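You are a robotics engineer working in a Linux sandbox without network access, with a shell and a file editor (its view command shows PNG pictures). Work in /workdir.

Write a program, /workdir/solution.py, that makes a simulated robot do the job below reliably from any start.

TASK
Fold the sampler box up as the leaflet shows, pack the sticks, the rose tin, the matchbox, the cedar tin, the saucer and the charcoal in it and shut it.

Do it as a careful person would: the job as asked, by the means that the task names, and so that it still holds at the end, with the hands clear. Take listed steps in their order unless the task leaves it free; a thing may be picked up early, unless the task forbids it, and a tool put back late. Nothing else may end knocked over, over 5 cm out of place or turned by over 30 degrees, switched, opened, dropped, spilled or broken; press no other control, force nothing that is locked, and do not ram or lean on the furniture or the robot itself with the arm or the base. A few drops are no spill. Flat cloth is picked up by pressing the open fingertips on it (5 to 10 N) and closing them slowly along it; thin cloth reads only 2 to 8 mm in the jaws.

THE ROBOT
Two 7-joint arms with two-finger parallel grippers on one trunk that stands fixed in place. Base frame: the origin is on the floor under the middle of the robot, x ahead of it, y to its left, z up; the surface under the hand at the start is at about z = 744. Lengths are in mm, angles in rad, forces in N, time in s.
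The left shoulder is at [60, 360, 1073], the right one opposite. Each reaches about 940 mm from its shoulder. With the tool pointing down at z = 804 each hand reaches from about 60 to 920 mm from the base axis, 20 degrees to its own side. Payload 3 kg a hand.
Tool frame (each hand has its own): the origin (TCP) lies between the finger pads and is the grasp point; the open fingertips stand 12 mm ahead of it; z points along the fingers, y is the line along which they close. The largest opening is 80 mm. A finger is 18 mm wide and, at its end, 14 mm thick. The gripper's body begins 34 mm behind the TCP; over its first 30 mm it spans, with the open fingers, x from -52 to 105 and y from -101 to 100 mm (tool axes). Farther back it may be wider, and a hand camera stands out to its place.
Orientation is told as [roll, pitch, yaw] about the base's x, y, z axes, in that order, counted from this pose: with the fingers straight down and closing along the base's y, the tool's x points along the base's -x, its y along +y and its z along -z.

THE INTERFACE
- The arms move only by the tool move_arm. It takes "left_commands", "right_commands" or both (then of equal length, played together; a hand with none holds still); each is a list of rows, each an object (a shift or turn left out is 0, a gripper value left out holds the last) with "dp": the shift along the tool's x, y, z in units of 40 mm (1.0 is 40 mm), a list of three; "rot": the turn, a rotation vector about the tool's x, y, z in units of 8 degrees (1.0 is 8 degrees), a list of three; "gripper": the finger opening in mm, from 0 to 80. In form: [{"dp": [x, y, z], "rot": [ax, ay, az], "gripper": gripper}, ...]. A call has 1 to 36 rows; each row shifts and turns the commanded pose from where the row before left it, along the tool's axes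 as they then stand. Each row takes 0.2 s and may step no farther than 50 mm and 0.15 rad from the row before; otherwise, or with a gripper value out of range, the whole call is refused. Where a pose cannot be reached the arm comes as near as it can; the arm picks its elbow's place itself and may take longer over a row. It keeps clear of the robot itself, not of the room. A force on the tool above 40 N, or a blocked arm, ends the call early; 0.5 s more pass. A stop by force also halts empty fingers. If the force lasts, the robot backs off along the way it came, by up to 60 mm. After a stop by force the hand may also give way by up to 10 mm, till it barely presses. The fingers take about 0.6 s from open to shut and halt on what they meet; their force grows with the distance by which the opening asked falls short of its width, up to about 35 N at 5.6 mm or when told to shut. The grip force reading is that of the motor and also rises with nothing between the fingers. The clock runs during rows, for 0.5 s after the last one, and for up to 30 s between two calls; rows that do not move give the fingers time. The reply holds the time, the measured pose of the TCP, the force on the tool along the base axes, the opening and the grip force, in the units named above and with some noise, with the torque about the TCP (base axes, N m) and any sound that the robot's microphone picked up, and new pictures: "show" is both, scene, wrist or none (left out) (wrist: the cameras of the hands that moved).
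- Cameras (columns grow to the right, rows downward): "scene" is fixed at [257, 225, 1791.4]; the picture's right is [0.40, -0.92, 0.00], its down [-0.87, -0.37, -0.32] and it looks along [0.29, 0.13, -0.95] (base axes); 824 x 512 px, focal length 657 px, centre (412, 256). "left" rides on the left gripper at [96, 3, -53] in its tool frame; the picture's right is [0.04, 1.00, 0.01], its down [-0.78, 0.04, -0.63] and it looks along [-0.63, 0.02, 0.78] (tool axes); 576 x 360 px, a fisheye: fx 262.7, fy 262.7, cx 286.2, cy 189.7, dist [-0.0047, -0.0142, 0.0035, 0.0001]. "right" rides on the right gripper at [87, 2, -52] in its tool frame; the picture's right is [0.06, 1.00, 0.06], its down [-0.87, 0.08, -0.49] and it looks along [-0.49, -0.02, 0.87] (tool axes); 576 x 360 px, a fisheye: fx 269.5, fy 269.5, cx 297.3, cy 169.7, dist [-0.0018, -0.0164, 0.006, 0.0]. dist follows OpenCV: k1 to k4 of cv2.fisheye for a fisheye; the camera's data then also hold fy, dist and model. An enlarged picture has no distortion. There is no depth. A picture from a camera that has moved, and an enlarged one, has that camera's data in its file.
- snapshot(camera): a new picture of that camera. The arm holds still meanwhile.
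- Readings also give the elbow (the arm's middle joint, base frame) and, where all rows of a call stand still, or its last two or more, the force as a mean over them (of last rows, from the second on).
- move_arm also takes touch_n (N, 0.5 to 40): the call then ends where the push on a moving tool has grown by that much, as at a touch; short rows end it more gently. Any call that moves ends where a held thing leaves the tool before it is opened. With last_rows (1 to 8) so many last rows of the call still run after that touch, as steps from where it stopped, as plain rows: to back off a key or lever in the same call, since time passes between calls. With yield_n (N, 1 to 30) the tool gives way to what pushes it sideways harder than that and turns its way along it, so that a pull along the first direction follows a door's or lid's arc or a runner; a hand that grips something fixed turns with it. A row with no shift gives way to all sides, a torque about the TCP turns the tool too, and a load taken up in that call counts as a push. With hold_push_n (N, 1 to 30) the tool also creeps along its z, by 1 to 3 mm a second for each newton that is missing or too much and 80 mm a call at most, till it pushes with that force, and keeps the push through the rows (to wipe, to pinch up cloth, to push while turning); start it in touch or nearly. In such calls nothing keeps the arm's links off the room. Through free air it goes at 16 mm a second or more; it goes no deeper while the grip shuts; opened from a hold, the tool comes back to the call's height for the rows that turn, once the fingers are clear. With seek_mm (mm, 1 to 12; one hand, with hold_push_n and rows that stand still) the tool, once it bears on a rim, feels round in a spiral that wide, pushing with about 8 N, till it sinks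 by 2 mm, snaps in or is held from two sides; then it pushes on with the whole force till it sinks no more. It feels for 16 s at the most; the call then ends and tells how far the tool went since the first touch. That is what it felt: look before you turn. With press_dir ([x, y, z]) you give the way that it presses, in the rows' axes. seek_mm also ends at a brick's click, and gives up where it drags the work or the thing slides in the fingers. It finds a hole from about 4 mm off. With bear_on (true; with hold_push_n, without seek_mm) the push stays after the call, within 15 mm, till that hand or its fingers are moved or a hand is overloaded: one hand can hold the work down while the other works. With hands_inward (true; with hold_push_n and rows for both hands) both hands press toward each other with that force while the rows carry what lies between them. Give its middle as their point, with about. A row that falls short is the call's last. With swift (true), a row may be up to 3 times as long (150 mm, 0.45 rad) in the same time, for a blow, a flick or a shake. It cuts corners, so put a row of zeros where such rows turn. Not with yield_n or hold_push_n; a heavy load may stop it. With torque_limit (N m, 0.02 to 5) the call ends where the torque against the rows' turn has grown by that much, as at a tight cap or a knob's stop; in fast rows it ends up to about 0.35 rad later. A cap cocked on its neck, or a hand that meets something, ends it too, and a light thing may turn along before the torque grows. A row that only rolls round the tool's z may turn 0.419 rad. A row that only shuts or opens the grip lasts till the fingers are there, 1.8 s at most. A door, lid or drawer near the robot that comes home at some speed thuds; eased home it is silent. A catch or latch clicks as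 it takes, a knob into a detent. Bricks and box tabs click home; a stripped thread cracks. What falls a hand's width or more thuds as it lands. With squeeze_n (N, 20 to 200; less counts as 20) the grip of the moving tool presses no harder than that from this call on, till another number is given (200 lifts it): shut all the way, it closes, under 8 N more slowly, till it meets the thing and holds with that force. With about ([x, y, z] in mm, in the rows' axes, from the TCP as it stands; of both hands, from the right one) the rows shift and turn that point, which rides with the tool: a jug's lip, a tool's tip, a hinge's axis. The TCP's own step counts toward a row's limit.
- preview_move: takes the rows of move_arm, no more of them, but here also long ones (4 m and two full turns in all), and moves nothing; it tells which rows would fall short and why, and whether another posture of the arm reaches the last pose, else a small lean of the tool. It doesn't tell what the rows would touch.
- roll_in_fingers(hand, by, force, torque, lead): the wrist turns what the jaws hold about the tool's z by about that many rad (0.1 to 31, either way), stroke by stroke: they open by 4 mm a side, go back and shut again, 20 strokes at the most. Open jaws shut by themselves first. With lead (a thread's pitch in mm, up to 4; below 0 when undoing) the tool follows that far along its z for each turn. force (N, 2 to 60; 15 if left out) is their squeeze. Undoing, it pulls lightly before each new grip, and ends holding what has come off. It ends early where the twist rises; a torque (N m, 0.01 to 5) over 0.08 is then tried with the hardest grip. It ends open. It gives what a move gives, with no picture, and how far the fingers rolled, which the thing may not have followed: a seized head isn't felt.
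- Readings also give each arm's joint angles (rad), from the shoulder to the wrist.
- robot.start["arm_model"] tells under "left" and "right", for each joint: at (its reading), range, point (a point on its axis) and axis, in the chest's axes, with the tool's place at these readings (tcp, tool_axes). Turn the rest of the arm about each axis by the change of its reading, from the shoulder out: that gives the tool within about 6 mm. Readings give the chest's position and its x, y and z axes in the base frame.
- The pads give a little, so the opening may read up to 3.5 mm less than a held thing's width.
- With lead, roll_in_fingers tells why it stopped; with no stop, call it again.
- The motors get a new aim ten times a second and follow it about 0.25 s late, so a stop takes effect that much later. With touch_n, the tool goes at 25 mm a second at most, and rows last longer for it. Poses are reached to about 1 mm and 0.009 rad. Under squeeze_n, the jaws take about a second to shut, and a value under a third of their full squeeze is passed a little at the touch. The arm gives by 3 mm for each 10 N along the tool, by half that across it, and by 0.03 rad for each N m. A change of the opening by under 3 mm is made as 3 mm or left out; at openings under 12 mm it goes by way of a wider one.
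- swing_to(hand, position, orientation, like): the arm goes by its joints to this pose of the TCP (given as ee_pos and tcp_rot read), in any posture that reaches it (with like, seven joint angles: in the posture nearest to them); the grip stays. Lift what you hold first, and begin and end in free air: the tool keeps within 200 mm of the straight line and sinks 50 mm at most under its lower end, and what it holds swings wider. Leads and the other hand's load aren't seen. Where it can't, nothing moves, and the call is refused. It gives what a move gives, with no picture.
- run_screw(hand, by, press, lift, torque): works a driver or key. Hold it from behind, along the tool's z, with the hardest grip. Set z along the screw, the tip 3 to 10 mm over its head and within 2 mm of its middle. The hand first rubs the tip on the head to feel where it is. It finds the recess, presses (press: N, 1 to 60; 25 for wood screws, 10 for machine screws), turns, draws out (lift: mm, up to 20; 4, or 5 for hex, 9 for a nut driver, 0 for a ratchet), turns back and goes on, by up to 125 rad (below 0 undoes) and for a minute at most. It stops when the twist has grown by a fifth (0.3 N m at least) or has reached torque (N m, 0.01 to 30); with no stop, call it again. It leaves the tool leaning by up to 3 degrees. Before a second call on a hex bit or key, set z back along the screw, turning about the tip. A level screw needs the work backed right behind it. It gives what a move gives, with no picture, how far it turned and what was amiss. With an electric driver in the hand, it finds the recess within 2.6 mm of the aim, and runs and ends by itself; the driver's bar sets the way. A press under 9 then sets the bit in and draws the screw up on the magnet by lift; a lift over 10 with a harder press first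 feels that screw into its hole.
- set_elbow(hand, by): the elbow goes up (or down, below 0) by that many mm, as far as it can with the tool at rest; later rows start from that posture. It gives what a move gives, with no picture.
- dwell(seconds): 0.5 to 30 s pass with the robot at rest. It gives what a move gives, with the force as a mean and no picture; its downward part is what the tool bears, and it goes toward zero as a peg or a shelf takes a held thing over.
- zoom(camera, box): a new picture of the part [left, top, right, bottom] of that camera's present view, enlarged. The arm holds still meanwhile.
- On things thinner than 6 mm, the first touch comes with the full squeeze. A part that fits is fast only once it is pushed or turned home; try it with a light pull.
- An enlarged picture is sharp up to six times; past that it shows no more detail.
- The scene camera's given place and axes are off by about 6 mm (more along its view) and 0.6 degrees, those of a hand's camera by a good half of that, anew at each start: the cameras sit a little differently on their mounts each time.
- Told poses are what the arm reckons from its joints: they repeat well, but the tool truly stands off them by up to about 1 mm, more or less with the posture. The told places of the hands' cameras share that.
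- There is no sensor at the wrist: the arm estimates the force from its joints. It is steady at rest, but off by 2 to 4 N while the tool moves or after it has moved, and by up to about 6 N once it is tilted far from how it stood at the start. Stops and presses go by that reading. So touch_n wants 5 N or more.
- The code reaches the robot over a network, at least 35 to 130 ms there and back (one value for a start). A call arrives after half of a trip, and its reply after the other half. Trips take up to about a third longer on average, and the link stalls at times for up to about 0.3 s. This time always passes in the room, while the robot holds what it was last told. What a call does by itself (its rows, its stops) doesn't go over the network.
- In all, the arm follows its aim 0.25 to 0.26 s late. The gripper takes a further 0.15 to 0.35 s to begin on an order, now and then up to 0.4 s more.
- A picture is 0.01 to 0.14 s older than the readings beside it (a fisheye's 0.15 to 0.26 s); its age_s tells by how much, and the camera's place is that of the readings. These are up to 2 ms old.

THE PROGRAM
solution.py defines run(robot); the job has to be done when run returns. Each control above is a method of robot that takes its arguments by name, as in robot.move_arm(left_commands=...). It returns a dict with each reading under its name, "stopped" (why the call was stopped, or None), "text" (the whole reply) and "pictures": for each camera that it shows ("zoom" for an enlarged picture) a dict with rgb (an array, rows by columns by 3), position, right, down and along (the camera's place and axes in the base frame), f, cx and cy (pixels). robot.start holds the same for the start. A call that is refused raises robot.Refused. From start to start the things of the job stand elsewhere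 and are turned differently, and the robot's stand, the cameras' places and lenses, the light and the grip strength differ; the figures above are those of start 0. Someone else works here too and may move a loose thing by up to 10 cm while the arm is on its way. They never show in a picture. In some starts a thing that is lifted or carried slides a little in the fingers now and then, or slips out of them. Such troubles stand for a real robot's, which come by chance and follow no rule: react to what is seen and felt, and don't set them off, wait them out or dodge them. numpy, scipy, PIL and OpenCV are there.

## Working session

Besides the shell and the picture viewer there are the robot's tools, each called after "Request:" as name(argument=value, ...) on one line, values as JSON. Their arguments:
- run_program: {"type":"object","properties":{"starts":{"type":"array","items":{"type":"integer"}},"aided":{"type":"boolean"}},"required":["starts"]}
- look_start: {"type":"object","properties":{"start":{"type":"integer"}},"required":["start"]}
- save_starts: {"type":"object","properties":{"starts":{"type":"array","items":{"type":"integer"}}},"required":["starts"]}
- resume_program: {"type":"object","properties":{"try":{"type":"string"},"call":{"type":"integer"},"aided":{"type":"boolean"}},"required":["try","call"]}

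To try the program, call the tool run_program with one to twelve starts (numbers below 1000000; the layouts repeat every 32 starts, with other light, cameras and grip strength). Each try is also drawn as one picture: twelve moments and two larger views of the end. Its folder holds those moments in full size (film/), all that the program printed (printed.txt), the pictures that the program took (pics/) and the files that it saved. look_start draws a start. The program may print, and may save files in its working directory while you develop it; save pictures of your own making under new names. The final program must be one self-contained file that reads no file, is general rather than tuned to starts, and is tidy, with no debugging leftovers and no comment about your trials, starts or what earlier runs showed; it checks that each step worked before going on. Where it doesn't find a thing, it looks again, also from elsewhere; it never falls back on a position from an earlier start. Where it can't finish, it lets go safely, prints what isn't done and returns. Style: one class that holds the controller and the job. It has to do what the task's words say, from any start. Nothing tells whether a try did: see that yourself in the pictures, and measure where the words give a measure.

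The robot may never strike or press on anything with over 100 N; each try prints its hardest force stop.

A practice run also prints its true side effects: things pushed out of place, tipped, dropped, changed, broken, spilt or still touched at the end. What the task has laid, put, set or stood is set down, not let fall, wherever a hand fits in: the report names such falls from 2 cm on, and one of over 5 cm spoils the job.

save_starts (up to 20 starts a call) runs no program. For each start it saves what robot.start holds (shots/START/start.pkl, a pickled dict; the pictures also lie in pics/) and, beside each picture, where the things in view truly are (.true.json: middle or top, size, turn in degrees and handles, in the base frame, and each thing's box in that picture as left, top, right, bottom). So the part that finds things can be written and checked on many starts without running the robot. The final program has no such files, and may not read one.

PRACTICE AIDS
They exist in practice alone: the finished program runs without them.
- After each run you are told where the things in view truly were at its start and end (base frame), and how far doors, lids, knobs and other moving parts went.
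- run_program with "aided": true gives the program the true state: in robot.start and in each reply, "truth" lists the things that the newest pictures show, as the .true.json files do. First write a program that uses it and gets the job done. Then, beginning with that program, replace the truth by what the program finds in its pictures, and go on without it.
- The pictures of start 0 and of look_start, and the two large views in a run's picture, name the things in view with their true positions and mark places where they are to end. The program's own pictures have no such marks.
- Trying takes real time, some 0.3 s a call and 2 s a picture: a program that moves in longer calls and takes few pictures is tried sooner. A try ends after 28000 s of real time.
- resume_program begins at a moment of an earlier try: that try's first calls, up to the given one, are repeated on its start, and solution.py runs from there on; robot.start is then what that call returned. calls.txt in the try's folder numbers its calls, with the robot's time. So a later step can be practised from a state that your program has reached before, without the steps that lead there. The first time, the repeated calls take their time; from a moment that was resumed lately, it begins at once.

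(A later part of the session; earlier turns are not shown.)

```bash
cd /workdir && cat src/g_pack.py src/d_things.py
```

```text
    # ----- Packing ----------------------------------------------------------------------------

    def may_stand(self, points):
        depth, along, _ = np.moveaxis(self.on_table(points), -1, 0)
        return ((depth > 0) & (depth < TABLE_DEPTH - 10) & (along > self.leaflet - TABLE_END) & (along < self.station + 350)
                & ((depth < LEAFLET_FOOT - 10) | (along < self.leaflet - 10)))

    def thing_camera(self, hand):
        camera, = self.cameras([self.view(hand)])
        return dict(camera, likeness=likeness(camera, camera['blockers'] + box_solids(self.box)))

    def spot_things(self, names):
        """Looks over the table, from one place after another, till it has seen these things."""
        middle = (self.leaflet - TABLE_END + self.station - 150) / 2
        self.park('left')
        for name in names:
            self.things.pop(name, None)
        for depth, along, yaw in ((260, 0, 0), (130, 30, 90), (300, 0, 150), (130, 200, 90)):
            point = self.table_point(depth, middle + along, 290)
            self.travel('right', self.within_reach('right', (point, rz(self.edge[1] + yaw) @ DOWN, None)))
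            self.grip('right', 80, hold=1)
            camera = self.thing_camera('right')
            for name in set(names) - set(self.things):
                score, thing = find_thing([camera], name, self.table_point(260, middle + 100), 400, self.may_stand)
                if score > 0.45:
                    self.things[name] = fit_thing(camera, thing)[1]
            if set(names) <= set(self.things):
                return
        raise Setback('not seen: ' + ', '.join(name for name in names if name not in self.things))

    def obstacles(self, but):
        return self.walls() + box_solids(self.box) + [thing_solid(thing) for name, thing in self.things.items() if name != but]

    def grasp(self, thing, twist, lean):
        """The pose that holds the thing; `twist` is the hand's yaw against the thing's."""
        return (thing['foot'] + vec(0, 0, 4.5 + TIP * cos(lean) + 7 * abs(sin(lean))),
                rz(thing['yaw'] + twist) @ ry(lean) @ DOWN, None)

    def room_for(self, pose, opening, obstacles):
        """The hand's least gap to anything, where a gap at its body counts for half."""
        body = pose[0] + BODY_POINTS @ pose[1].T
        return min(least_gap(finger_points(pose, opening), obstacles), least_gap(body, obstacles) / 2,
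                   (body[:, 2].min() - self.box['z']) / 2 - 2)

    def grasps(self, thing, upright):
        """Ways to take the thing, the best first: hand, twist, lean and opening.

        Unless the hand is to be upright and square to the thing, it may lean or take it askew.
        """
        obstacles, found = self.obstacles(thing['name']), []
        for hand in HANDS:
            toward = thing['foot'] - self.arms[hand]['point'][0]
            natural = math.degrees(math.atan2(toward[1], toward[0])) - 70 * self.arms[hand]['side']
            for twist in range(0, 360, 180 if upright and not is_round(thing) else 15):
                along, across, _ = rim_of(dict(thing, yaw=-twist)).T
                width = 2 * across[abs(along) < 10].max()
                merit = ((thing['size'][1] - width) / 2 - 12 * (twist % 90 > 0 and not is_round(thing))
                         - abs(wrap(thing['yaw'] + twist - natural)) / 40 - 14 * (hand == 'left'))
                leans = [0] if upright else sorted(range(-44, 45, 4), key=abs) * int(width < 72)
                leans = [lean for lean in leans if 12 < spare_reach(self.arms[hand], self.grasp(thing, twist, lean)) < 460]
                for lean in leans[:4] + leans[4::3]:
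                    for opening in (min(width + 24, 80), width + 8):
                        room = self.room_for(self.grasp(thing, twist, lean), opening, obstacles)
                        if room > 0:
                            found.append((merit + 2 * min(room, 6) + (opening - width) / 4 - abs(lean) / 2, hand, twist, lean, opening))
        return [way[1:] for way in sorted(found, reverse=True)]

    def free_places(self, thing, limit):
        """Places on the table for the thing, clear of the others and to the right of `limit`, the best first."""
        points = lattice(range(50, 290, 15), np.arange(limit - 15, self.leaflet - TABLE_END + 60, -15), (0,))
        feet = self.edge[0] + points @ rz(self.edge[1]).T
        found = []
        for yaw in (thing['yaw'], thing['yaw'] + wrap(self.edge[1] - thing['yaw'], 180)):
            rim = feet[:, None] + rim_of(dict(thing, yaw=yaw))
            depth, along, _ = np.moveaxis(self.on_table(rim), -1, 0)
            gap = np.min([np.full(len(feet), 40)] + [gap_to(other, rim).min(1) for name, other in self.things.items()
                                                     if name != thing['name']], 0)
            score = 8 * gap - np.linalg.norm(feet - thing['foot'], axis=1) / 2 + points[:, 1] - abs(points[:, 0] - 150)
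            found += [(score[k], dict(thing, foot=feet[k], yaw=yaw))
                      for k in np.flatnonzero((along.max(1) < limit) & (depth.min(1) > 25) & (gap > 12))]
        return [place for _, place in sorted(found, key=lambda entry: -entry[0])]

    def carry_path(self, start, goal, thing, place):
        """Low over the other things, and higher only where a wall of the box is to be crossed."""
        ends = [raised(pose, self.box['z'] + 34 - where['foot'][2]) for pose, where in ((start, thing), (goal, place))]
        corners = [ends[0], *map(self.in_open, ends), ends[1]]
        path = [ends[0]]
        for a, b in zip(corners, corners[1:]):
            count = steps_between(a, b, 24, 7.5) * (not np.allclose(a[0], b[0]) or not np.allclose(a[1], b[1]))
            path += [between(a, b, (k + 1) / count) for k in range(count)]

        def walled(pose):
            x, y, _ = self.to_box(pose[0])
            return self.box['near side'] > 20 and max(abs(x), -y) < 135 + thing['size'][0] / 2

        return [raised(pose, 30 * walled(pose)) for pose in path]

    def reach_for(self, thing, places, upright):
        """Brings a hand above the thing, such that it can take it to one of the places."""
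        def suits(place, hand, goal):
            """Whether the hand gets there and, on the table, can later take the thing up again upright."""
            arm, again = self.arms[hand], [self.grasp(place, twist, 0) for twist in (0, 180)]
            if np.linalg.norm((backed(goal, WRIST_BACK)[0] - arm['point'][0])[:2]) < 300 or spare_reach(arm, goal) < 10:
                return False
            return upright or (spare_reach(arm, again[0]) > 25 and self.room_for(goal, opening, obstacles) > 0
                               and any(self.room_for(pose, thing['size'][1] + 8, obstacles) > 4 for pose in again))

        obstacles, tries = self.obstacles(thing['name']), dict.fromkeys(HANDS, 40)
        for hand, twist, lean, opening in self.grasps(thing, upright):
            start = self.grasp(thing, twist, lean)
            turned = [dict(place, yaw=place['yaw'] - twist * (upright and is_round(thing))) for place in places if tries[hand] > 0]
            options = islice((place for place in turned if suits(place, hand, self.grasp(place, twist, lean))), 2)
            for place in sorted(options, key=lambda place: abs(wrap(place['yaw'] - thing['yaw']))):
                goal = self.grasp(place, twist, lean)
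                path = [backed(start, 90), start, *self.carry_path(start, goal, thing, place), goal]
                tries[hand] -= 1
                if self.ease(hand, path) > 0.15:
                    self.park(OTHER[hand])
                    if self.postures(hand, self.route(path, 110)):
                        self.travel(hand, *path, height=110)
                        self.go(hand, backed(start, 90, opening), hold=1)
                        return hand, twist, lean, place
                    tries[hand] -= 10
        return None

    def carry(self, name, places_for, upright):
        """Takes a thing to the best of places_for(thing) and sets it down; False if no hand can."""
        for _ in range(4):
            seen = self.things[name]
            plan = self.reach_for(seen, places_for(seen), upright)
            if not plan:
                return False
            hand, twist, lean, place = plan
            thing = self.look_at(hand, seen)
            if np.linalg.norm(thing['foot'] - seen['foot']) < 8 and abs(thing['yaw'] - seen['yaw']) < 8:
                break
        else:
            raise Setback(f'the {name} is not where it was seen')
        del self.things[name]
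        start = self.grasp(thing, twist, lean)
        self.go(hand, raised(start, 24), stride=25)
        if self.touch(hand, start):
            raise Setback(f'a finger met something beside the {name}')
        self.close_on(hand, name, thing['size'][1], self.jaws[hand] - 2, squeeze=20)
        taken = *self.cameras([self.view(hand)]), thing, start[1][:, 1]
        aside = place.pop('aside', 0)
        position, axes, _ = self.grasp(place, twist, lean)
        path = self.carry_path(start, (position + aside, axes), thing, place)
        self.go(hand, path[0], stride=15, hold=1)
        sag = -self.slide_in_hand(hand, taken)[2]
        self.go(hand, *[raised(pose, max(sag, 0)) for pose in path], stride=26, hold=1)
        self.set_down(hand, (position - self.slide_in_hand(hand, taken), axes, None), aside)
        self.things[name] = place
        return True

    def set_down(self, hand, goal, aside):
        """Lowers what the hand holds beside its place, brings it over just clear of the ground and lets it down."""
        beside = goal[0] + aside, goal[1]
        self.go(hand, raised(beside, 28), stride=15)
        if self.touch(hand, raised(beside, 3), 7) and self.measured(hand)[0][2] > goal[0][2] + 8:
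            raise Setback(f'the {self.holds[hand][0]} does not come down in its place')
        self.go(hand, raised(beside, 3), raised(goal, 3), stride=3)
        self.touch(hand, raised(goal, -8), 6, 1.2)
        self.release(hand, 4)
        self.go(hand, raised(self.aim[hand], 25), stride=10)
        self.go(hand, raised(self.aim[hand], 70), hold=1)

    def look_at(self, hand, seen):
        """Measures a thing anew, from the hand above it."""
        name, camera = seen['name'], self.thing_camera(hand)
        score, thing = find_thing([camera], name, seen['foot'], 130, self.may_stand)
        if score < 0.3:
            del self.things[name]
            raise Setback(f'the {name} is gone from its place')
        thing = fit_thing(camera, thing)[1]
        thing['yaw'] = seen['yaw'] + (0 if is_round(thing) else wrap(thing['yaw'] - seen['yaw'], 180))
        self.things[name] = thing
        return thing

    def slide_in_hand(self, hand, taken):
        """How far the held thing has slid since it was taken."""
        camera, thing, jaw_axis = taken
        if self.opening(hand) < thing['size'][1] - 8:
            raise Setback(f'the {thing["name"]} slipped out of the fingers')
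        (along, up, _), _ = slide_of(camera, thing, jaw_axis, self.view(hand)['rgb'])
        return along * np.cross(self.aim[hand][1][:, 1], (0, 0, 1)) + vec(0, 0, up)

    def clear_space(self):
        """Sets aside the things that lie where the blank or a finger has to go."""
        limit = min(self.station - 228, *[self.on_table(self.to_base(corner))[1] - 15
                                          for x, y in ((82, -193), (135, -140)) for corner in ((x, y, 0), (-x, y, 0))])
        self.spot_things(list(THINGS))
        for name in THINGS:
            thing = self.things[name]
            depth, along = ((thing['foot'][:2] + outline_of(thing) - self.edge[0][:2]) @ rz(self.edge[1])[:2, :2]).T
            if (along > limit)[depth < 270].any() and not self.carry(name, lambda thing: self.free_places(thing, limit - 8), False):
                raise Setback(f'the {name} is in the way and no hand can move it')
        self.review()

    def pack(self, name):
        def in_box(thing):
            point, yaw, aside = PLACES[name]
            return [dict(thing, foot=self.to_base((*point, CARD)), yaw=self.box['yaw'] + yaw + half,
                         aside=rz(self.box['yaw'])[:, :2] @ aside) for half in (0, 180)]

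        if name not in self.things:
            self.spot_things([name for name in THINGS if name not in self.packed])
        if not self.carry(name, in_box, True):
            nearer = self.carry(name, lambda thing: self.free_places(thing, self.station - 170), False)
            if not nearer or not self.carry(name, in_box, True):
                raise Setback(f'no hand can bring the {name} into the box')
        self.packed.append(name)
        self.look(min(HANDS, key=lambda hand: np.linalg.norm(self.to_box(self.aim[hand][0]))))

    # ----- Shutting ---------------------------------------------------------------------------

    def under_flap(self, wall, lid, lean, opening, along=176, thick=14):
        """The left hand with its front finger behind the flap."""
        return self.pose(on_lid(wall, lid, along, -15), rx(-lean), (0, -opening / 2 - thick, TIP), opening)

    def behind_lid(self, wall, lid, along, lean, opening=80):
        """The left hand with its rear finger on the lid's outside."""
        return self.pose(on_lid(wall, lid, along, 1.5), rx(-lean), (0, opening / 2, TIP), opening)

    def astride_lid(self, lid, back, along=70):
        """The left hand with one finger on the lid and the other behind the back wall, at Y = back."""
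        point = on_lid(90, lid, along, 0)
        return self.pose(point, rx(-math.degrees(math.acos((back - point[1]) / 80))), (0, -40, TIP))

    def on_front_wall(self, z, y=-84):
        """The right hand over the front wall, leaning away from the left one."""
        return self.pose((-25, y, z), rx(49) @ rz(90), (9, 0, TIP), 60)

    def before_flap(self, y, z):
        return self.pose((0, y, z), rx(49) @ rz(90), (-9, 0, TIP), 60)

    def on_flap(self, lid, flap, out):
        _, y, z = on_lid(90, lid, 163.8, 0)
        return self.before_flap(y + 19 * cos(lid + flap) + out * sin(lid + flap), z + 19 * sin(lid + flap) - out * cos(lid + flap))

    def lid_rising(self):
        return [self.under_flap(wall, lid, lean, opening, thick=thick) for wall, lid, lean, opening, thick in (
            (8, 14, 30, 14, 14), (20, 30, 35, 14, 14), (36, 50, 35, 25, 14), (52, 70, 35, 40, 14), (68, 90, 38, 50, 11),
            (82, 110, 40, 60, 5))]

    def lid_coming_over(self):
        return [self.behind_lid(*stage) for stage in ((89, 125, 122, 42, 64), (90, 140, 122, 42), (90, 140, 60, 41), (90, 140, 5, 40))]

    def shutting_strokes(self):
        return [('left', [self.under_flap(2, 5, 25, 14, 205), *self.lid_rising(), *self.lid_coming_over(), self.astride_lid(185, 92),
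                          self.behind_lid(90, 90, 60, 20)]),
                ('right', [self.on_front_wall(90), self.on_front_wall(47), self.before_flap(-130, 90), self.before_flap(-120, 115),
                           self.on_flap(159, 107, 0), self.before_flap(-130, 90)])]

    def shut_lid(self):
        """Brings the lid over with the left hand; the right one holds the box, then tucks the flap in."""
        astride, holder, tucker = self.astride_lid, self.on_front_wall, self.on_flap
        strokes = dict(self.shutting_strokes())
        self.park('left')
        self.travel('right', *strokes['right'], beside=self.behind_lid(90, 140, 122, 42))
        self.go('right', holder(90), hold=1)
        self.travel('left', *strokes['left'])
        self.grip('left', 14, hold=1)
        self.look(*HANDS)
        wall, lid = self.box['back wall'], self.box['back wall'] + self.box['lid']
        self.go('right', holder(90), holder(56), stride=15)
        self.go('right', holder(47), stride=2, hold=1)
        self.go('left', self.under_flap(wall, lid, 25, 14, 205), stride=20)
        self.go('left', self.under_flap(wall, lid, 25, 14), stride=8)
        self.go('left', *self.lid_rising(), stride=30)
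        self.go('left', *self.lid_coming_over(), stride=15)
        self.go('left', astride(141, 93, 72), stride=8, hold=1)
        self.look(*HANDS, expect={'back wall': 88, 'lid': 55})
        self.require('lid', 35)
        self.go('right', holder(54, -86), stride=2)
        self.go('right', holder(60, -105), self.before_flap(-130, 90))
        self.go('left', astride(150, 90, 72), astride(159, 87, 71), stride=8)
        self.go('right', self.before_flap(-120, 115), tucker(159, 56, 20), hold=1)
        self.look(*HANDS, expect={'back wall': 88, 'lid': 72, 'flap': 56})
        self.go('right', tucker(159, 56, 2), tucker(159, 80, 0), tucker(159, 107, -3), stride=5, hold=1)
        self.move([astride(lid, 87) for lid in (163, 167, 173)],
                  [tucker(163, 107, -3), tucker(167, 107, -3), tucker(167, 95, -3)], stride=2)
        self.go('right', self.before_flap(-110, 70), self.before_flap(-130, 90))
        self.go('left', astride(176, 90), astride(185, 92), stride=2, hold=1)
        self.go('left', astride(172, 96), stride=3)
        self.go('left', self.behind_lid(90, 90, 60, 20), stride=10, hold=1)
        self.look(*HANDS, expect={'back wall': 88, 'lid': 94, 'flap': 85})
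        if self.box['back wall'] + self.box['lid'] < 177:
            raise Setback('the lid does not stay shut')
        for hand in HANDS:
            self.park(hand)
# ---------------------------------------------------------------------------------------------
# The things to pack
# ---------------------------------------------------------------------------------------------

# name: (length, width and height; length and width of the frame or rim on top; tint against the card's white)
THINGS = {
    'sticks': ((115, 26, 20), (107.4, 21.2), (0.15, 0.75)),
    'rose tin': ((48, 48, 22), (44.6, 44.6), (0.32, -0.08)),
    'matchbox': ((53, 36, 16), (48.8, 29.5), (0.44, 0.47)),
    'cedar tin': ((48, 48, 22), (44.6, 44.6), (-0.25, 0.23)),
    'saucer': ((48, 48, 16), (41.3, 41.3), (0.0, 0.0)),
    'charcoal': ((52, 34, 20), (47.9, 27.9), (-0.23, -0.37)),
}
# name: (X and Y in the box; yaw; how far beside that place it is lowered, clear of its neighbours).
# The places leave room for the fingers, and for the wings and the flap that come down later.
PLACES = {
    'sticks': ((-2, 63), 0, (0, -5)),
    'rose tin': ((-53, 9), 21, (1, -4)),
    'matchbox': ((45, 18), 140, (-4, -5)),
    'cedar tin': ((-4, 1), 5, (3, -9)),
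    'saucer': ((-29, -44), 73, (1, -4)),
    'charcoal': ((33, -42), 90, (2, -4)),
}


def is_round(thing):
    return thing['size'][0] == thing['size'][1]


def outline_of(thing, margin=0):
    """The thing's corners around its own middle, counterclockwise, in the base frame's axes."""
    half = vec(*thing['size'][:2]) / 2 + margin
    corners = [(cos(a), sin(a)) for a in range(0, 360, 10)] if is_round(thing) else [(1, 1), (-1, 1), (-1, -1), (1, -1)]
    return corners * half @ rz(thing['yaw'])[:2, :2].T


def rim_of(thing):
    """Points all along the thing's outline, around its foot."""
    corners = np.pad(outline_of(thing), ((0, 0), (0, 1)))
    shares = np.arange(0, 1, 1 if is_round(thing) else 0.05)
    return np.concatenate([corners + share * (np.roll(corners, 1, 0) - corners) for share in shares])


def thing_solid(thing, margin=0):
    return placed(prism(outline_of(thing, margin), 0, thing['size'][2] + margin), thing['foot'], np.eye(3))


def gap_to(thing, points):
    """How far points of the base frame are from the thing, seen from above."""
    local = (points[..., :2] - thing['foot'][:2]) @ rz(thing['yaw'])[:2, :2]
    if is_round(thing):
        return np.linalg.norm(local, axis=-1) - thing['size'][0] / 2
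    return np.linalg.norm(np.maximum(abs(local) - vec(*thing['size'][:2]) / 2, 0), axis=-1)


def likeness(camera, solids):
    """For each thing, how much each pixel has its colour rather than another's or the table's.

    NaN where one of the solids is in the way.
    """
    white, wood = camera['palette']
    tints = np.float32([tint for _, _, tint in THINGS.values()] + [wood - white, (0.7, -0.15)])
    distance = ((tint_of(log_colour(camera['rgb'], 1.0))[:, :, None] - np.float32(white) - tints) ** 2).sum(-1)
    weights = (distance + 0.004) ** -2.0
    pixels, sight = pixel_grid(camera, 4)
    columns, rows = pixels[cast(camera['position'], sight, solids)[0] < 0].T
    free = np.zeros(camera['rgb'].shape[:2], np.uint8)
    free[rows, columns] = 1
    weights[cv2.dilate(free, np.ones((4, 4))) == 0] = np.nan
    return dict(zip(THINGS, (weights / weights.sum(-1, keepdims=True)).transpose(2, 0, 1).copy()))


def find_thing(cameras, name, middle, span, allowed):
    """Best match (score, thing) for a thing that stands within span of middle, where allowed(points) holds."""
    size, cell = THINGS[name][0], 2.0
    half = int(size[0] / 2 / cell) + 12
    steps = np.arange(-span - half * cell, span + half * cell + 1, cell)
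    grid = middle + np.stack([*np.meshgrid(steps, steps), np.full((len(steps),) * 2, size[2] / 2)], -1)
    seen = np.array([sample(camera['likeness'][name], project(camera, grid)) for camera in cameras])
    like = np.float32((np.nansum(seen, 0) + 0.003) / (np.isfinite(seen).sum(0) + 0.01))
    feet = grid[half:-half, half:-half] - vec(0, 0, size[2] / 2)
    allowed = allowed(feet)
    best = (0.0, None)
    for yaw in range(0, 1 if size[0] == size[1] else 180, 5):
        thing = dict(name=name, size=size, yaw=yaw)
        shapes = np.zeros((3, 2 * half + 1, 2 * half + 1), np.float32)
        for shape, margin in zip(shapes, (0, 7, 17)):
            cv2.fillPoly(shape, [np.int32(16 * (outline_of(thing, margin) / cell + half))], 1.0, shift=4)
        ring = shapes[2] - shapes[1]
        scores = cv2.matchTemplate(like, shapes[0] / shapes[0].sum() - 1.5 * ring / ring.sum(), cv2.TM_CCORR) * allowed
        if scores.max() > best[0]:
            best = scores.max(), dict(thing, foot=feet.reshape(-1, 3)[scores.argmax()])
    return best


def lines_of(thing, eye):
    """Points around the thing's foot, with their directions, along the edges and lines that show from `eye`."""
    points, directions = [], []
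    for size, outermost in ((thing['size'], True), (THINGS[thing['name']][1], False)):
        corners = np.pad(outline_of(dict(thing, size=size)), ((0, 0), (0, 1)))
        for a, b in zip(corners, np.roll(corners, -1, 0)):
            count = max(1, int(np.linalg.norm(b - a) / 3))
            facing = outermost and np.cross(b - a, (0, 0, 1)) @ (eye - thing['foot'] - a) > 0
            for z in (thing['size'][2], 0)[:1 + facing]:
                points += [a + (b - a) * (k + 0.5) / count + vec(0, 0, z) for k in range(count)]
                directions += [(b - a) / np.linalg.norm(b - a)] * count
    return np.array(points), np.array(directions)


def fit_thing(camera, thing):
    """Shifts and turns the thing till its edges lie on those in the picture.

    Returns how clear these edges are, from 0 to 1, and the thing.
    """
    points, directions = lines_of(thing, camera['position'])
    shown = cast(camera['position'], thing['foot'] + points - camera['position'], camera['blockers'])[0] < 0
    points, directions = points[shown], directions[shown]
    if len(points) < 10:
        return 0.0, thing
    tangents = project(camera, thing['foot'] + points + directions) - project(camera, thing['foot'] + points)
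    normals = tangents[:, ::-1] * (1, -1) / np.linalg.norm(tangents, axis=1, keepdims=True)
    scale = camera['f'] / np.linalg.norm(thing['foot'] - camera['position'])
    colour = log_colour(camera['rgb'])
    best = np.zeros(3)
    for step, shifts, turns in ((1.0, range(-6, 7), range(-8, 9, 2)), (0.3, range(-4, 5), range(-6, 7, 2))):
        trials = best + step * lattice(shifts, shifts, (0,) if is_round(thing) else turns)
        turned = points @ rotation(np.outer(np.radians(-trials[:, 2]), (0, 0, 1)))
        pixels = project(camera, (thing['foot'] + trials * (1, 1, 0))[:, None] + turned)
        probe = normals * max(1.2, 0.7 * step * scale)
        across = np.array([sample(colour, pixels + side * probe) for side in (-1, 0, 1)])
        contrast = np.linalg.norm(np.nan_to_num(np.diff(across, axis=0)), axis=-1).sum(0)
        scores = (contrast / (contrast + 0.25)).mean(1)
        best = trials[scores.argmax()]
    return scores.max(), dict(thing, foot=thing['foot'] + best * (1, 1, 0), yaw=thing['yaw'] + best[2])


def grain(rgb):
    """The direction of the edges at each pixel, as a vector of twice their angle, which light and shade leave alone."""
    colour = log_colour(rgb, 1.4)
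    across, down = cv2.Sobel(colour, -1, 1, 0), cv2.Sobel(colour, -1, 0, 1)
    strength = (across ** 2 + down ** 2).sum(-1, keepdims=True) + 0.05
    return np.stack([(across ** 2 - down ** 2).sum(-1), (2 * across * down).sum(-1)], -1) / strength


def slide_of(camera, thing, jaw_axis, rgb):
    """How far a held thing has slid, level along the pads and upward, between its camera's picture and a later one."""
    half = vec(*thing['size'][:2]) / 2 + 1
    top = lattice(np.arange(-half[0], half[0] + 0.1), np.arange(-half[1], half[1] + 0.1), (thing['size'][2] - 12,))
    middle = thing['foot'] + vec(0, 0, 12)
    top = top @ rz(thing['yaw']).T
    top = top[gap_to(thing, middle + top) < 1.5]
    then, now = np.nan_to_num(sample(grain(camera['rgb']), project(camera, middle + top[None]))), grain(rgb)
    ways = np.array([np.cross(jaw_axis, (0, 0, 1)), (0, 0, 1)])
    best = np.zeros(3)
    for trials, every in ((lattice(range(-12, 13), range(-14, 3), range(-12, 13, 3)), 7),
                          (lattice(*[np.arange(-1.2, 1.3, 0.4)] * 2, (-1.5, 0, 1.5)), 1)):
        trials = best + trials
        points = (middle + trials[:, :2] @ ways)[:, None] + top[::every] @ rotation(np.outer(np.radians(trials[:, 2]), jaw_axis))
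        match = (np.nan_to_num(sample(now, project(camera, points))) * then[:, ::every]).sum((1, 2)) / (then[:, ::every] ** 2).sum()
        best = trials[(match - abs(trials) @ (0.004, 0.004, 0.003)).argmax()]
    return best, match.max()


def find_leaflet(cameras, edge):
    """How far along the table's edge, to the left, the leaflet's right end is."""
    along, height = np.meshgrid(np.arange(-520, 100, 2.0), np.arange(10, 70, 4.0))
    points = edge[0] + np.stack([LEAFLET_FOOT + LEAFLET_SLOPE * height, along, height], -1) @ rz(edge[1]).T
    seen = np.concatenate([sample(camera['materials'], project(camera, points))[..., :2].sum(-1) for camera in cameras])
    paper = (np.nansum(seen, 0) + 0.5) / (np.isfinite(seen).sum(0) + 1)
    return along[0, np.cumsum(paper - 0.5).argmin()]
```

```bash
cd /workdir && cat dev/build dev/hook.py dev/lg dev/sm; nproc; free -g
```

```text
#!/bin/bash
# build [final] | build [TRY CALL [NEXTSTEP]] ; env STOP=step, X=extra.py
cd /workdir
if [ "$1" = final ]; then cat src/*.py > solution.py; else cat src/*.py dev/hook.py $X > solution.py
[ -n "$MF" ] && echo "MAXFAIL=$MF" >> solution.py
[ -n "$STOP" ] && echo "STOP='$STOP'" >> solution.py
[ -n "$2" ] && python3 -c "
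import pickle
s=pickle.loads(pickle.load(open('runs/$1/states.pkl','rb'))[$2])
if '$3': s['next']='$3'
print('STATE=',repr(pickle.dumps(s)))" >> solution.py; fi
python3 -m py_compile solution.py


# ---- dev only ----
import pickle, time, traceback, sys
np.set_printoptions(suppress=True, precision=1, linewidth=200)
STATE=None; STOP=None; MAXFAIL=3
TN={'near side':'left side','far side':'right side','near front ear':'left front ear','far front ear':'right front ear','near back ear':'left back ear','far back ear':'right back ear','near wing':'left lid wing','far wing':'right lid wing','flap':'lid flap'}
SH={n:''.join(w[0] for w in n.split()).upper() if ' ' in n else n for n in HINGES}; SH['far wing']='FWg'; SH['near wing']='NWg'
f1=lambda v:'['+' '.join('%.1f'%x for x in v)+']'
f0=lambda v:'['+' '.join('%.0f'%x for x in v)+']'
class Counted:
    def __init__(s,robot,n): s._r=robot; s.n=n; s.start=robot.start; s.Refused=robot.Refused; s.truth={}; s.seen=set(); s.take(robot.start); s.log=open('log.txt','w')
    def p(s,*a): print(*a,file=s.log,flush=True)
    def take(s,r):
        for t in r.get('truth') or []: s.truth[t['name']]=t; s.seen.add(t['name'])
    def __getattr__(s,k):
        f=getattr(s._r,k)
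        def g(**kw):
            s.n+=1
            try: r=f(**kw)
            except s.Refused as e: s.p('  ! refused',k,str(e)[:200]); raise
            s.take(r)
            if k in ('move_arm','swing_to'):
                extra=[l for l in r['text'].split('\n') if not l.startswith(('time','left_','right_','chest','left joints','right joints','stops so far','stopped in'))]
                if extra: s.p('  ! #%d'%s.n,str(extra)[:260])
            return r
        return g
class Dev(BoxJob):
    def p(s,*a): s.robot.p(*a)
    def where(s):
        f=sys._getframe(2)
        while f.f_code.co_name in ('go','grip','move','travel','touch','release','close_on'): f=f.f_back
        return '%s:%d'%(f.f_code.co_name[:14],f.f_lineno-f.f_code.co_firstlineno)
    def hand(s,h):
        p,R=s.measured(h); return '%s%s F%s w%.1f'%(h[0],f0(s.to_box(p+R[:,2]*12)),f0(rz(-s.box['yaw'])@s.force(h)),s.opening(h))
    def move(s,left=(),right=(),**k):
        try: return super().move(left,right,**k)
        finally: s.p('    m #%d'%s.robot.n,s.where(),*[s.hand(h) for h,w in zip(HANDS,(left,right)) if w or np.linalg.norm(s.force(h))>7],'c%.0f'%clearance(*[balls(s.arms[h],s.joints(h)[None]) for h in HANDS])[0])
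    def travel(s,h,*a,**k):
        super().travel(h,*a,**k); s.p('    m #%d travel'%s.robot.n,s.hand(h),f1(s.reading[h+'_joint angles']),f0(s.reading[h+'_elbow']))
    def view(s,name,picture=None):
        v=super().view(name,picture); s.robot.views=getattr(s.robot,'__dict__').get('views',[])+[v]; return v
    def note(s,tag,extra=''):
        T=s.robot.truth; seen=s.robot.seen; o=[]
        if 'sampler box' in seen:
            t=T['sampler box']; o.append('err%s y%.1f'%(f1(s.to_box(vec(*t['centre']))-(0,0,1.5)),t['yaw']-s.box['yaw'])+(' TILT%d'%t['tilt'] if t['tilt'] else ''))
        for n in HINGES:
            k='sampler box '+TN.get(n,n); t=T[k]['now'] if k in seen else None
            shown=s.robot.__dict__.setdefault('shown',{}); old=shown.get(n,(0,0)); cur=(s.box[n],old[1] if t is None else t)
            if max(abs(cur[0]-old[0]),abs(cur[1]-old[1]))>2.5: shown[n]=cur; o.append('%s=%.0f'%(SH[n],s.box[n])+('' if t is not None and abs(t-s.box[n])<1.6 else '?' if t is None else '(%.0f)'%t))
        s.p('  L #%d'%s.robot.n,tag,extra,*o)
        V=s.robot.__dict__.get('views',[]); ims=[]
        for v in V:
            cam=corrected(v,s.errors[v['name']]); im=v['rgb'].copy(); ids,px,nr,kind=expected_edges(cam,s.box,v['blockers']); off=seek_edges(v,px,nr,kind,np.full(len(px),4.))
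            for p,o_ in zip(px,off): cv2.circle(im,tuple(np.int32(p*16).tolist()),14,(0,255,0) if abs(o_)<3 else (0,80,255),-1,shift=4)
            cv2.putText(im,'%d %s'%(s.robot.n,tag),(4,14),0,.5,(255,255,0),1); ims.append(cv2.resize(im,(576,360)))
        if ims: cv2.imwrite('fit%03d.jpg'%s.robot.n,np.hstack(ims[-4:])[:,:,::-1])
        if V: pickle.dump(dict(views=[{k:x for k,x in v.items() if k not in ('materials','brightness')} for v in V],box=s.box,before=getattr(s,'before',None),errors=s.errors,edge=s.edge,truth={k:T[k] for k in seen}),open('look%03d.pkl'%s.robot.n,'wb'))
        s.robot.views=[]; s.robot.seen=set()
    def look(s,*hands,**k):
        s.robot.seen=set(); s.robot.views=[]; b=dict(s.box); s.before=(b,k); r=super().look(*hands,**k)
        s.note(s.where(),'%.2f mv%s'%(r,f0([*(rz(-b['yaw'])@vec(s.box['x']-b['x'],s.box['y']-b['y'],0))[:2],s.box['yaw']-b['yaw']]))); return r
    def terr(s,t):
        T=s.robot.truth.get(t['name'])
        if not T or t['name'] not in s.robot.seen: return t['name'][:3]+'?'
        return t['name'][:3]+f1(rz(-s.box['yaw'])@(vec(*T['centre'])-t['foot']-(0,0,t['size'][2]/2)))+('' if is_round(t) else 'y%.0f'%wrap(T['yaw']-t['yaw'],180))+(' TILT%d'%T['tilt'] if T['tilt'] else '')
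    def keep(s,kind,**k):
        V=s.robot.__dict__.get('views',[])
        if V: pickle.dump(dict(view={a:x for a,x in s.cameras(V[-1:])[0].items() if a not in ('materials','brightness')},box=s.box,truth={a:s.robot.truth[a] for a in s.robot.seen},**k),open('%s%03d.pkl'%(kind,s.robot.n),'wb'))
        s.robot.views=[]; s.robot.seen=set()
    def spot_things(s,names):
        try: super().spot_things(names)
        finally: s.p('  S #%d'%s.robot.n,*[s.terr(s.things[n]) for n in names if n in s.things]); s.keep('spot')
    def look_at(s,h,seen):
        s.robot.seen=set(); t=seen
        try: t=super().look_at(h,seen); return t
        finally: s.p('  A #%d'%s.robot.n,h[0],s.terr(t),'mv%.0f'%np.linalg.norm(t['foot']-seen['foot'])); s.keep('at',seen=seen,thing=t)
    def close_on(s,h,*a,**k):
        super().close_on(h,*a,**k); s.took=s.measured(h)
    def slide_in_hand(s,h,taken):
        s.robot.seen=set(); o=super().slide_in_hand(h,taken); t=taken[1]; p,R=s.measured(h); Q=R@s.took[1].T
        held=dict(t,foot=p+Q@(t['foot']-s.took[0]),yaw=t['yaw']+np.degrees(rotvec(Q)[2]))
        s.p('  H #%d'%s.robot.n,f1(rz(-s.box['yaw'])@o),s.terr(dict(held,foot=held['foot']+o)),'w%.1f'%s.opening(h)); s.keep('held',thing=held,pose=s.measured(h)); return o
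    def report(s,name,e):
        print(name,e); s.p('!! SETBACK',str(e)[:150],[(f.name,f.lineno) for f in traceback.extract_tb(e.__traceback__)[1:] if f.lineno<Counted.take.__code__.co_firstlineno][:4])
        if s.box: s.peek('setback',*HANDS,'scene')
        s.fails=getattr(s,'fails',0)+1
        if s.fails>MAXFAIL: raise RuntimeError('dev stop')
    def pack(s,n):
        super().pack(n); s.robot.seen=set(); s.view(min(HANDS,key=lambda h:np.linalg.norm(s.to_box(s.aim[h][0])))); s.p('  P #%d'%s.robot.n,*[s.terr(s.things[k]) for k in (s.packed if len(s.packed)==6 else [n])]); s.keep('packed',things=s.things)
    def survey(s):
        super().survey(); s.note('survey','edge %.0f skew %.1f leaf %.0f'%(s.from_edge(),s.box['yaw']-s.edge[1],s.leaflet)+('(%s)'%f0(s.on_table(vec(*s.robot.truth['box leaflet']['centre']))[:2]-(0,210)) if 'box leaflet' in s.robot.truth else ''))
def run(robot):
    st=pickle.loads(STATE) if STATE else None
    robot=Counted(robot,st['n'] if st else 0); states={}
    if st: job=Dev.__new__(Dev); job.__dict__.update(st['job']); job.robot=robot; job.reading=robot.start; job.arms['right']['wall'],=job.walls()[1]
    else: job=Dev(robot)
    t0=time.time()
    try:
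        for k,(name,step) in enumerate(job.steps().items()):
            key=name.replace(' the ',' ').replace(' ','_')
            if st and key!=st['next'] and not states: continue
            if k and (states or not st): job.reading=robot.dwell(seconds=0.5)
            states[robot.n]=pickle.dumps(dict(n=robot.n,next=key,job={a:b for a,b in job.__dict__.items() if a not in ('robot','reading')}))
            robot.p('==',key,'MARK',robot.n,'%.0fs'%(time.time()-t0))
            if key==STOP: break
            if not job.attempt(name,step): raise RuntimeError('gave up')
        else:
            job.reading=robot.dwell(seconds=0.5); robot.p('== END MARK',robot.n,'%.0fs'%(time.time()-t0))
            states[robot.n]=pickle.dumps(dict(n=robot.n,next=None,job={a:b for a,b in job.__dict__.items() if a not in ('robot','reading')}))
    except Exception as e:
        robot.p('!! FAIL',repr(e),[(f.name,f.lineno) for f in traceback.extract_tb(e.__traceback__)[1:]])
        for h in HANDS: robot.p('  ! q',h,job.reading[h+'_joint angles'])
        robot.views=[]; robot.seen=set(); [job.view(n) for n in (*HANDS,'scene')]; job.note('fail')
    finally: pickle.dump(states,open('states.pkl','wb'))
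def peek(s,tag,*cams):
    s.robot.seen=set(); s.robot.views=[]; [s.view(c) for c in cams or HANDS]; s.note(tag)
Dev.peek=peek
#!/bin/bash
# lg [N last runs] : short logs ; env M=1 shows moves, FROM=step, T=tail lines
cd /workdir; for D in $(ls -d runs/* | tail -${1:-1}); do echo "#### $D"; sed -n "/${FROM:-==}/,\$p" $D/log.txt | ( [ -n "$M" ] && cat || grep -v '^    m' ) | cut -c1-${CUT:-230} | tail -${T:-200}; tail -3 $D/printed.txt | cut -c1-200; done
#!/bin/bash
# sm N : one summary per run (setbacks with the step they came in)
cd /workdir; for D in $(ls -d runs/* | tail -${1:-1}); do echo "## $D $(grep '^==' $D/log.txt | tail -1)"; awk '/^==/{s=$2" "$4} /^!!|leant|struck/{print "  " s, $0}' $D/log.txt | sed 's/; the commanded pose is now the measured one//; s/!! SETBACK//' | cut -c1-${CUT:-200}; done
2
               total        used        free      shared  buff/cache   available
Mem:               3           0           3           0           0           3
Swap:              0           0           0
```

```bash
cd /workdir && for s in 22 13; do echo "### $s"; sed -n '/== raise_near_side/,/== raise_far_side/p' runs/081_start$s/log.txt | cut -c1-200 | head -60; done; grep survey runs/081_start*/log.txt | grep ' L '
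```

```text
### 22
== raise_near_side MARK 65 70s
    m #66 travel l[91 319 128] F[-1 -1 1] w79.6 [-2.6 0.9 1.6 2.7 -1.2 0.9 0.8] [-103 559 1274]
    m #67 travel r[95 -166 131] F[-2 1 0] w80.0 [0.6 1.2 0.3 1.0 -0.7 0.2 -2.6] [306 -152 1125]
    m #68 draw_to_edge:16 l[90 319 15] F[1 1 1] w41.3 r[95 -167 22] F[-1 0 1] w0.0 c357
    m #69 draw_to_edge:16 l[90 319 1] F[0 2 2] w0.0 r[95 -167 7] F[-1 -0 1] w0.0 c350
    m #70 draw_to_edge:16 l[86 319 1] F[3 1 0] w0.0 r[90 -167 7] F[0 -1 1] w0.0 c359
    m #71 draw_to_edge:18 l[85 319 1] F[0 2 2] w0.0 r[90 -168 8] F[1 -2 4] w0.0 c380
    m #72 draw_to_edge:19 l[89 319 111] F[0 2 0] w0.0 r[94 -167 116] F[-2 -0 -0] w0.0 c359
  L #74 draw_to_edge:20 0.92 mv[3 0 0] err[0.5 -0.9 -0.2] y-0.1 FFE=-3(0)
    m #75 raise_near_sid:15 l[88 318 128] F[-0 2 0] w0.0 c363
    m #76 travel l[45 68 128] F[0 2 1] w0.0 [-2.0 1.1 1.5 2.7 -1.3 0.8 -0.3] [18 647 1224]
    m #77 raise_near_sid:16 l[45 68 12] F[-0 3 1] w70.2 c217
    m #78 raise_near_sid:17 r[90 -168 131] F[-2 -1 -1] w0.0 c216
    m #79 travel r[-114 -90 129] F[1 -1 -0] w0.0 [0.1 0.8 0.9 1.9 -1.2 0.7 -0.5] [307 -261 1262]
    m #80 raise_near_sid:18 r[-115 -20 20] F[-1 -1 2] w60.5 c146
    m #81 raise_near_sid:19 l[46 67 5] F[-0 7 30] w69.8 r[-115 -19 1] F[1 -1 1] w60.5 c150
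    m #82 raise_near_sid:20 l[46 67 5] F[2 6 29] w69.8 r[-70 -19 40] F[-6 -1 1] w60.8 c128
  L #84 raise_near_sid:21 0.68 mv[1 -2 -0] err[-0.0 0.3 -0.2] y0.1 NS=25(69)
!! SETBACK the near side stands at 25 degrees [('raise_near_side', 1238), ('require', 1073)]
  L #87 setback  err[-0.0 0.3 -0.2] y0.1
    m #88 let_go:9 l[43 81 38] F[-0 2 -0] w70.2 c136
    m #89 let_go:9 r[-84 -18 82] F[-1 0 -2] w60.5 c133
    m #90 review:5 l[43 81 258] F[-1 2 -0] w70.2 c158
    m #91 travel l[74 213 270] F[-2 -0 0] w70.2 [-2.4 1.2 2.0 2.6 -1.0 1.5 -0.6] [-88 605 1231]
    m #92 review:5 r[-85 -18 258] F[1 -0 1] w60.5 c183
    m #93 travel r[-25 -111 270] F[-0 1 0] w60.5 [0.3 1.1 1.2 1.0 -1.0 1.5 -1.0] [312 -192 1195]
    m #94 review:6 l[74 213 270] F[-0 2 0] w80.0 r[-25 -111 270] F[-0 1 0] w80.0 c235
  L #96 review:7 0.92 mv[28 12 6] err[-0.2 -0.0 -0.2] y-0.2 lid=3(0) NS=34 NBE=-4? NWg=3? FWg=3(1)
    m #97 travel l[70 206 270] F[0 0 -0] w80.0 [-2.4 1.2 2.0 2.6 -1.0 1.4 -0.5] [-96 598 1233]
    m #98 travel r[-65 -115 271] F[1 0 1] w80.0 [0.3 1.1 1.2 1.0 -1.0 1.6 -1.1] [311 -189 1193]
    m #99 review:6 l[70 207 270] F[-0 0 -0] w80.0 r[-65 -115 271] F[1 0 1] w80.0 c242
  L #101 review:7 0.89 mv[-0 0 -0] err[-0.1 -0.1 -0.2] y-0.1
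    m #102 travel l[91 319 128] F[1 0 2] w80.0 [-2.6 0.9 1.6 2.7 -1.2 0.9 0.8] [-113 550 1274]
!! SETBACK the right arm has no posture for the next move [('raise_near_side', 1229), ('draw_to_edge', 1207), ('travel', 981)]
  L #105 setback  err[-0.1 -0.1 -0.2] y-0.1
!! FAIL RuntimeError('dev stop') [('attempt', 1837), ('report', 1963)]
  ! q left [-2.635, 0.89, 1.607, 2.686, -1.241, 0.944, 0.78]
  ! q right [0.339, 1.093, 1.218, 1.012, -0.986, 1.552, -1.112]
  L #108 fail  err[-0.1 -0.1 -0.2] y-0.1
### 13
== raise_near_side MARK 43 45s
    m #44 travel l[91 319 128] F[1 -0 -1] w79.5 [1.9 -0.5 -2.0 2.3 -0.8 0.7 0.6] [193 507 1333]
    m #45 travel r[96 -167 129] F[-0 -0 -0] w80.0 [-0.4 0.6 0.8 2.1 -1.4 0.5 -1.8] [296 -388 1297]
    m #46 draw_to_edge:16 l[90 320 15] F[0 -1 0] w0.0 r[96 -167 19] F[-0 -0 1] w0.0 c362
    m #47 draw_to_edge:16 l[90 319 1] F[-2 0 0] w0.0 r[97 -167 4] F[0 -1 1] w0.0 c367
    m #48 draw_to_edge:16 l[86 319 2] F[-0 -0 -1] w0.0 r[91 -167 4] F[1 -2 0] w0.0 c367
    m #49 draw_to_edge:18 l[85 319 2] F[1 0 -1] w0.0 r[93 -167 7] F[2 0 6] w0.0 c372
    m #50 draw_to_edge:19 l[89 319 112] F[-0 0 -1] w0.0 r[95 -167 115] F[-1 -1 -0] w0.0 c340
  L #52 draw_to_edge:20 0.90 mv[6 -2 1] err[-0.5 -0.8 -0.5] y0.3
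    m #53 draw_to_edge:14 l[88 319 129] F[0 -0 -2] w0.0 c341
    m #54 travel l[91 319 128] F[0 -1 -2] w0.0 [1.8 -0.4 -1.9 2.5 -0.7 0.6 0.5] [167 494 1351]
    m #55 draw_to_edge:14 r[87 -167 130] F[-0 -1 -1] w0.0 c335
    m #56 travel r[97 -166 129] F[-3 -2 -1] w0.0 [-0.4 0.5 0.8 2.2 -1.4 0.4 -1.7] [264 -377 1327]
    m #57 draw_to_edge:16 l[90 319 16] F[-1 -0 -1] w0.0 r[96 -167 19] F[1 -1 3] w0.0 c368
    m #58 draw_to_edge:16 l[90 319 2] F[-0 -0 -1] w0.0 r[97 -166 5] F[-0 -0 3] w0.0 c371
    m #59 draw_to_edge:16 l[85 319 1] F[0 -0 -2] w0.0 r[92 -167 4] F[0 -0 1] w0.0 c372
    m #60 draw_to_edge:18 l[85 319 1] F[-1 0 -2] w0.0 r[92 -167 5] F[2 -2 4] w0.0 c371
    m #61 draw_to_edge:19 l[89 319 111] F[-1 0 -2] w0.0 r[95 -167 114] F[-1 -1 0] w0.0 c341
  L #63 draw_to_edge:20 0.90 mv[1 -0 0] err[-0.5 -0.5 -0.5] y0.2
    m #64 raise_near_sid:15 l[88 319 128] F[-1 0 -2] w0.0 c341
    m #65 travel l[45 68 128] F[-1 1 -1] w0.0 [2.1 -0.8 -1.8 2.4 -1.0 0.7 -0.5] [259 524 1274]
    m #66 raise_near_sid:16 l[45 68 12] F[-0 -1 -0] w70.2 c213
    m #67 raise_near_sid:17 r[95 -166 129] F[-1 -0 -0] w0.0 c211
    m #68 travel r[-114 -89 129] F[2 -1 0] w0.0 [-0.7 0.4 1.5 2.6 -1.3 0.6 0.2] [204 -373 1366]
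    m #69 raise_near_sid:18 r[-114 -20 20] F[-2 -2 1] w60.5 c129
    m #70 raise_near_sid:19 l[45 68 5] F[-3 3 26] w70.2 r[-114 -20 1] F[-1 0 2] w60.5 c131
    m #71 raise_near_sid:20 l[47 68 5] F[0 2 26] w70.2 r[-70 -19 41] F[-6 -0 0] w61.0 c108
  L #73 raise_near_sid:21 0.77 mv[2 -1 0] err[0.3 -0.5 -0.5] y-0.0 NS=30(68)
!! SETBACK the near side stands at 30 degrees [('raise_near_side', 1238), ('require', 1073)]
  L #76 setback  err[0.3 -0.5 -0.5] y-0.0
    m #77 let_go:9 l[43 80 38] F[0 0 -2] w70.2 c117
    m #78 let_go:9 r[-85 -19 82] F[-1 -1 -1] w60.5 c115
    m #79 review:5 l[43 80 258] F[-1 0 -2] w70.2 c139
    m #80 travel l[-20 230 270] F[0 -1 -2] w70.2 [1.3 -0.9 -1.1 2.6 -0.8 1.2 -0.7] [74 596 1298]
    m #81 review:5 r[-86 -19 258] F[-1 -1 -1] w60.5 c165
    m #82 travel r[-20 -110 270] F[-0 -1 -1] w60.5 [-1.1 0.3 1.8 2.3 -0.4 1.0 -0.7] [175 -400 1376]
    m #83 review:6 l[-20 230 270] F[-0 -0 -1] w80.0 r[-20 -110 270] F[-1 -0 -1] w80.0 c267
  L #85 review:7 0.92 mv[28 12 6] err[0.1 -0.2 -0.5] y-0.3 NS=34 NWg=3(0) FWg=3?
    m #86 travel l[-20 230 270] F[-1 -0 -1] w80.0 [1.3 -0.9 -1.0 2.6 -0.8 1.2 -0.6] [68 592 1303]
    m #87 travel r[-20 -109 270] F[-2 -1 -1] w80.0 [-0.7 0.3 1.4 2.1 -0.3 1.0 -0.9] [189 -366 1373]
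    m #88 review:6 l[-19 230 270] F[-0 -0 -1] w80.0 r[-20 -110 270] F[-2 -2 -1] w80.0 c252
  L #90 review:7 0.87 mv[0 -0 0] err[0.1 0.1 -0.5] y-0.3 IW=-3(0)
    m #91 travel l[91 319 128] F[-1 -2 -1] w80.0 [1.7 -0.4 -1.9 2.5 -0.7 0.6 0.6] [159 493 1355]
    m #92 travel r[97 -167 129] F[-0 -1 0] w80.0 [-0.3 0.6 0.8 2.1 -1.3 0.5 -1.9] [292 -377 1302]
    m #93 draw_to_edge:16 l[90 319 15] F[-1 -1 1] w0.0 r[97 -167 19] F[-0 0 0] w0.0 c374
    m #94 draw_to_edge:16 l[91 319 1] F[0 -1 1] w0.0 r[97 -167 5] F[-0 -2 1] w0.0 c378
    m #95 draw_to_edge:16 l[85 319 1] F[1 -1 -0] w0.0 r[91 -167 5] F[0 -2 0] w0.0 c380
    m #96 draw_to_edge:18 l[85 319 1] F[0 1 -1] w0.0 r[92 -167 5] F[2 -1 5] w0.0 c372
    m #97 draw_to_edge:19 l[89 319 111] F[-1 -1 -1] w0.0 r[95 -167 114] F[-1 -1 0] w0.0 c338
  L #99 draw_to_edge:20 0.85 mv[1 -0 -0] err[-0.3 -0.7 -0.5] y0.4
    m #100 raise_near_sid:15 l[88 319 128] F[0 -0 -2] w0.0 c339
    m #101 travel l[45 68 129] F[0 -0 -2] w0.0 [2.1 -0.8 -1.8 2.4 -1.0 0.6 -0.5] [250 529 1278]
    m #102 raise_near_sid:16 l[45 68 12] F[-1 -0 -0] w69.5 c211
    m #103 raise_near_sid:17 r[95 -167 130] F[-1 -0 -0] w0.0 c209
    m #104 travel r[-114 -90 129] F[-0 -1 -1] w0.0 [-0.7 0.5 1.5 2.6 -1.4 0.8 0.3] [245 -404 1339]
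    m #105 raise_near_sid:18 r[-114 -20 20] F[-1 -2 1] w60.5 c129
    m #106 raise_near_sid:19 l[46 68 5] F[-5 5 27] w69.2 r[-114 -20 1] F[-1 -0 1] w60.5 c131
    m #107 raise_near_sid:20 l[46 67 5] F[-3 4 26] w69.2 r[-70 -19 41] F[-7 -2 -0] w61.0 c108
  L #109 raise_near_sid:21 0.88 mv[0 -1 -0] err[0.3 0.0 -0.5] y0.5 NS=69
    m #110 raise_near_sid:23 l[46 68 5] F[-1 1 25] w69.2 r[-32 -20 40] F[-4 -2 2] w61.0 c100
runs/081_start1/log.txt:  L #23 survey edge 142 skew 1.5 leaf -152 err[-0.5 0.0 -0.2] y0.2
runs/081_start13/log.txt:  L #23 survey edge 170 skew 2.5 leaf -210([424 -211]) err[-0.4 -0.6 -0.5] y-0.3
runs/081_start14/log.txt:  L #23 survey edge 168 skew 6.5 leaf -152 err[0.3 -0.6 -0.4] y0.1
runs/081_start22/log.txt:  L #23 survey edge 134 skew 11.5 leaf -192 err[0.7 -0.1 -0.2] y0.1
runs/081_start3/log.txt:  L #23 survey edge 132 skew 6.0 leaf -242([417 -241]) err[0.3 -0.3 -0.3] y0.2
runs/081_start8/log.txt:  L #23 survey edge 120 skew 13.0 leaf -188 err[-0.8 -0.5 -0.6] y-0.2
```

```bash
cd /workdir && for s in 22 8; do echo "### $s"; sed -n '/== clear_space/,/== raise_near_side/p' runs/081_start$s/log.txt | cut -c1-200 | grep -B12 -A3 SETBACK | head -40; done
```

```text
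### 22
    m #28 travel r[-64 -392 278] F[1 0 -0] w80.0 [0.2 0.8 0.5 1.1 -0.3 1.4 0.1] [318 -255 1243]
    m #29 spot_things:9 r[-63 -392 278] F[1 1 -0] w80.0 c421
    m #31 travel r[-78 -363 278] F[2 0 -1] w80.0 [0.2 0.7 0.5 1.2 -0.4 1.3 -1.4] [305 -264 1267]
    m #32 spot_things:9 r[-78 -363 278] F[2 -0 -1] w80.0 c399
  S #33 sti[0.1 -1.3 -0.7]y0 ros[-18.1 -2.0 -0.7] mat[1.8 -1.0 -0.7]y0 ced[1.7 -0.0 -0.7] sau[1.3 1.4 -0.7] cha[0.8 0.0 -0.7]y0
    m #34 travel r[-433 -323 238] F[2 -0 1] w80.0 [0.8 -0.4 -0.3 2.7 -0.2 0.8 0.6] [37 -420 1393]
    m #35 travel l[15 -272 98] F[-1 2 1] w0.0 [-0.6 1.0 1.0 1.7 -1.0 1.0 0.2] [341 450 1214]
    m #36 reach_for:23 l[16 -272 95] F[-1 2 1] w57.3 c246
  A #37 l cha[0.8 1.9 -0.7]y0 mv2
    m #38 carry:15 l[15 -275 29] F[0 2 1] w57.3 c254
    m #39 carry:16 l[16 -274 5] F[-1 -0 3] w57.3 c262
    m #40 carry:18 l[16 -274 5] F[-1 -0 2] w0.0 c262
!! SETBACK the charcoal is not between the fingers [('clear_space', 1716), ('carry', 1664), ('close_on', 941)]
  L #43 setback  err[0.7 -0.1 -0.2] y0.1
    m #44 let_go:9 l[16 -274 49] F[-0 0 -1] w0.0 c251
    m #45 review:5 l[15 -274 259] F[1 2 1] w0.0 c273
### 8
    m #27 spot_things:8 r[-6 -130 128] F[1 -1 -1] w79.9 c530
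    m #28 travel r[52 -396 278] F[-1 0 2] w79.9 [-0.7 0.4 0.8 1.8 -0.3 1.1 0.2] [234 -428 1341]
    m #29 spot_things:9 r[52 -396 278] F[-0 -0 2] w79.9 c717
    m #31 travel r[-68 -337 278] F[0 -0 2] w79.9 [1.3 -0.2 -1.2 2.3 -0.3 1.0 -1.4] [121 -419 1388]
    m #32 spot_things:9 r[-68 -337 278] F[0 -0 2] w79.9 c660
  S #33 sti[-2.2 -2.4 -1.1]y0 ros[-0.3 -0.9 -1.1] mat[0.5 2.2 -1.1]y-0 ced[-0.5 2.3 -1.1] sau[0.1 1.7 -0.1] cha[0.3 -0.0 -1.1]y0
    m #34 travel r[46 -244 98] F[-0 -1 1] w79.9 [-0.4 0.6 0.7 2.0 -0.6 0.7 -0.7] [295 -402 1296]
    m #35 reach_for:23 r[46 -243 94] F[1 -0 3] w72.1 c596
  A #36 r ros[-1.2 -0.3 -1.1] mv1
    m #37 carry:15 r[47 -244 29] F[-0 -1 1] w72.1 c605
    m #38 carry:16 r[47 -243 4] F[0 -0 1] w72.1 c610
    m #39 carry:18 r[47 -243 4] F[0 -0 1] w0.0 c610
!! SETBACK the rose tin is not between the fingers [('clear_space', 1716), ('carry', 1664), ('close_on', 941)]
  L #42 setback  err[-0.8 -0.5 -0.6] y-0.2
    m #43 let_go:9 r[47 -244 49] F[-0 -1 -0] w0.0 c602
    m #44 review:5 l[13 557 258] F[0 1 -2] w0.0 c603
```

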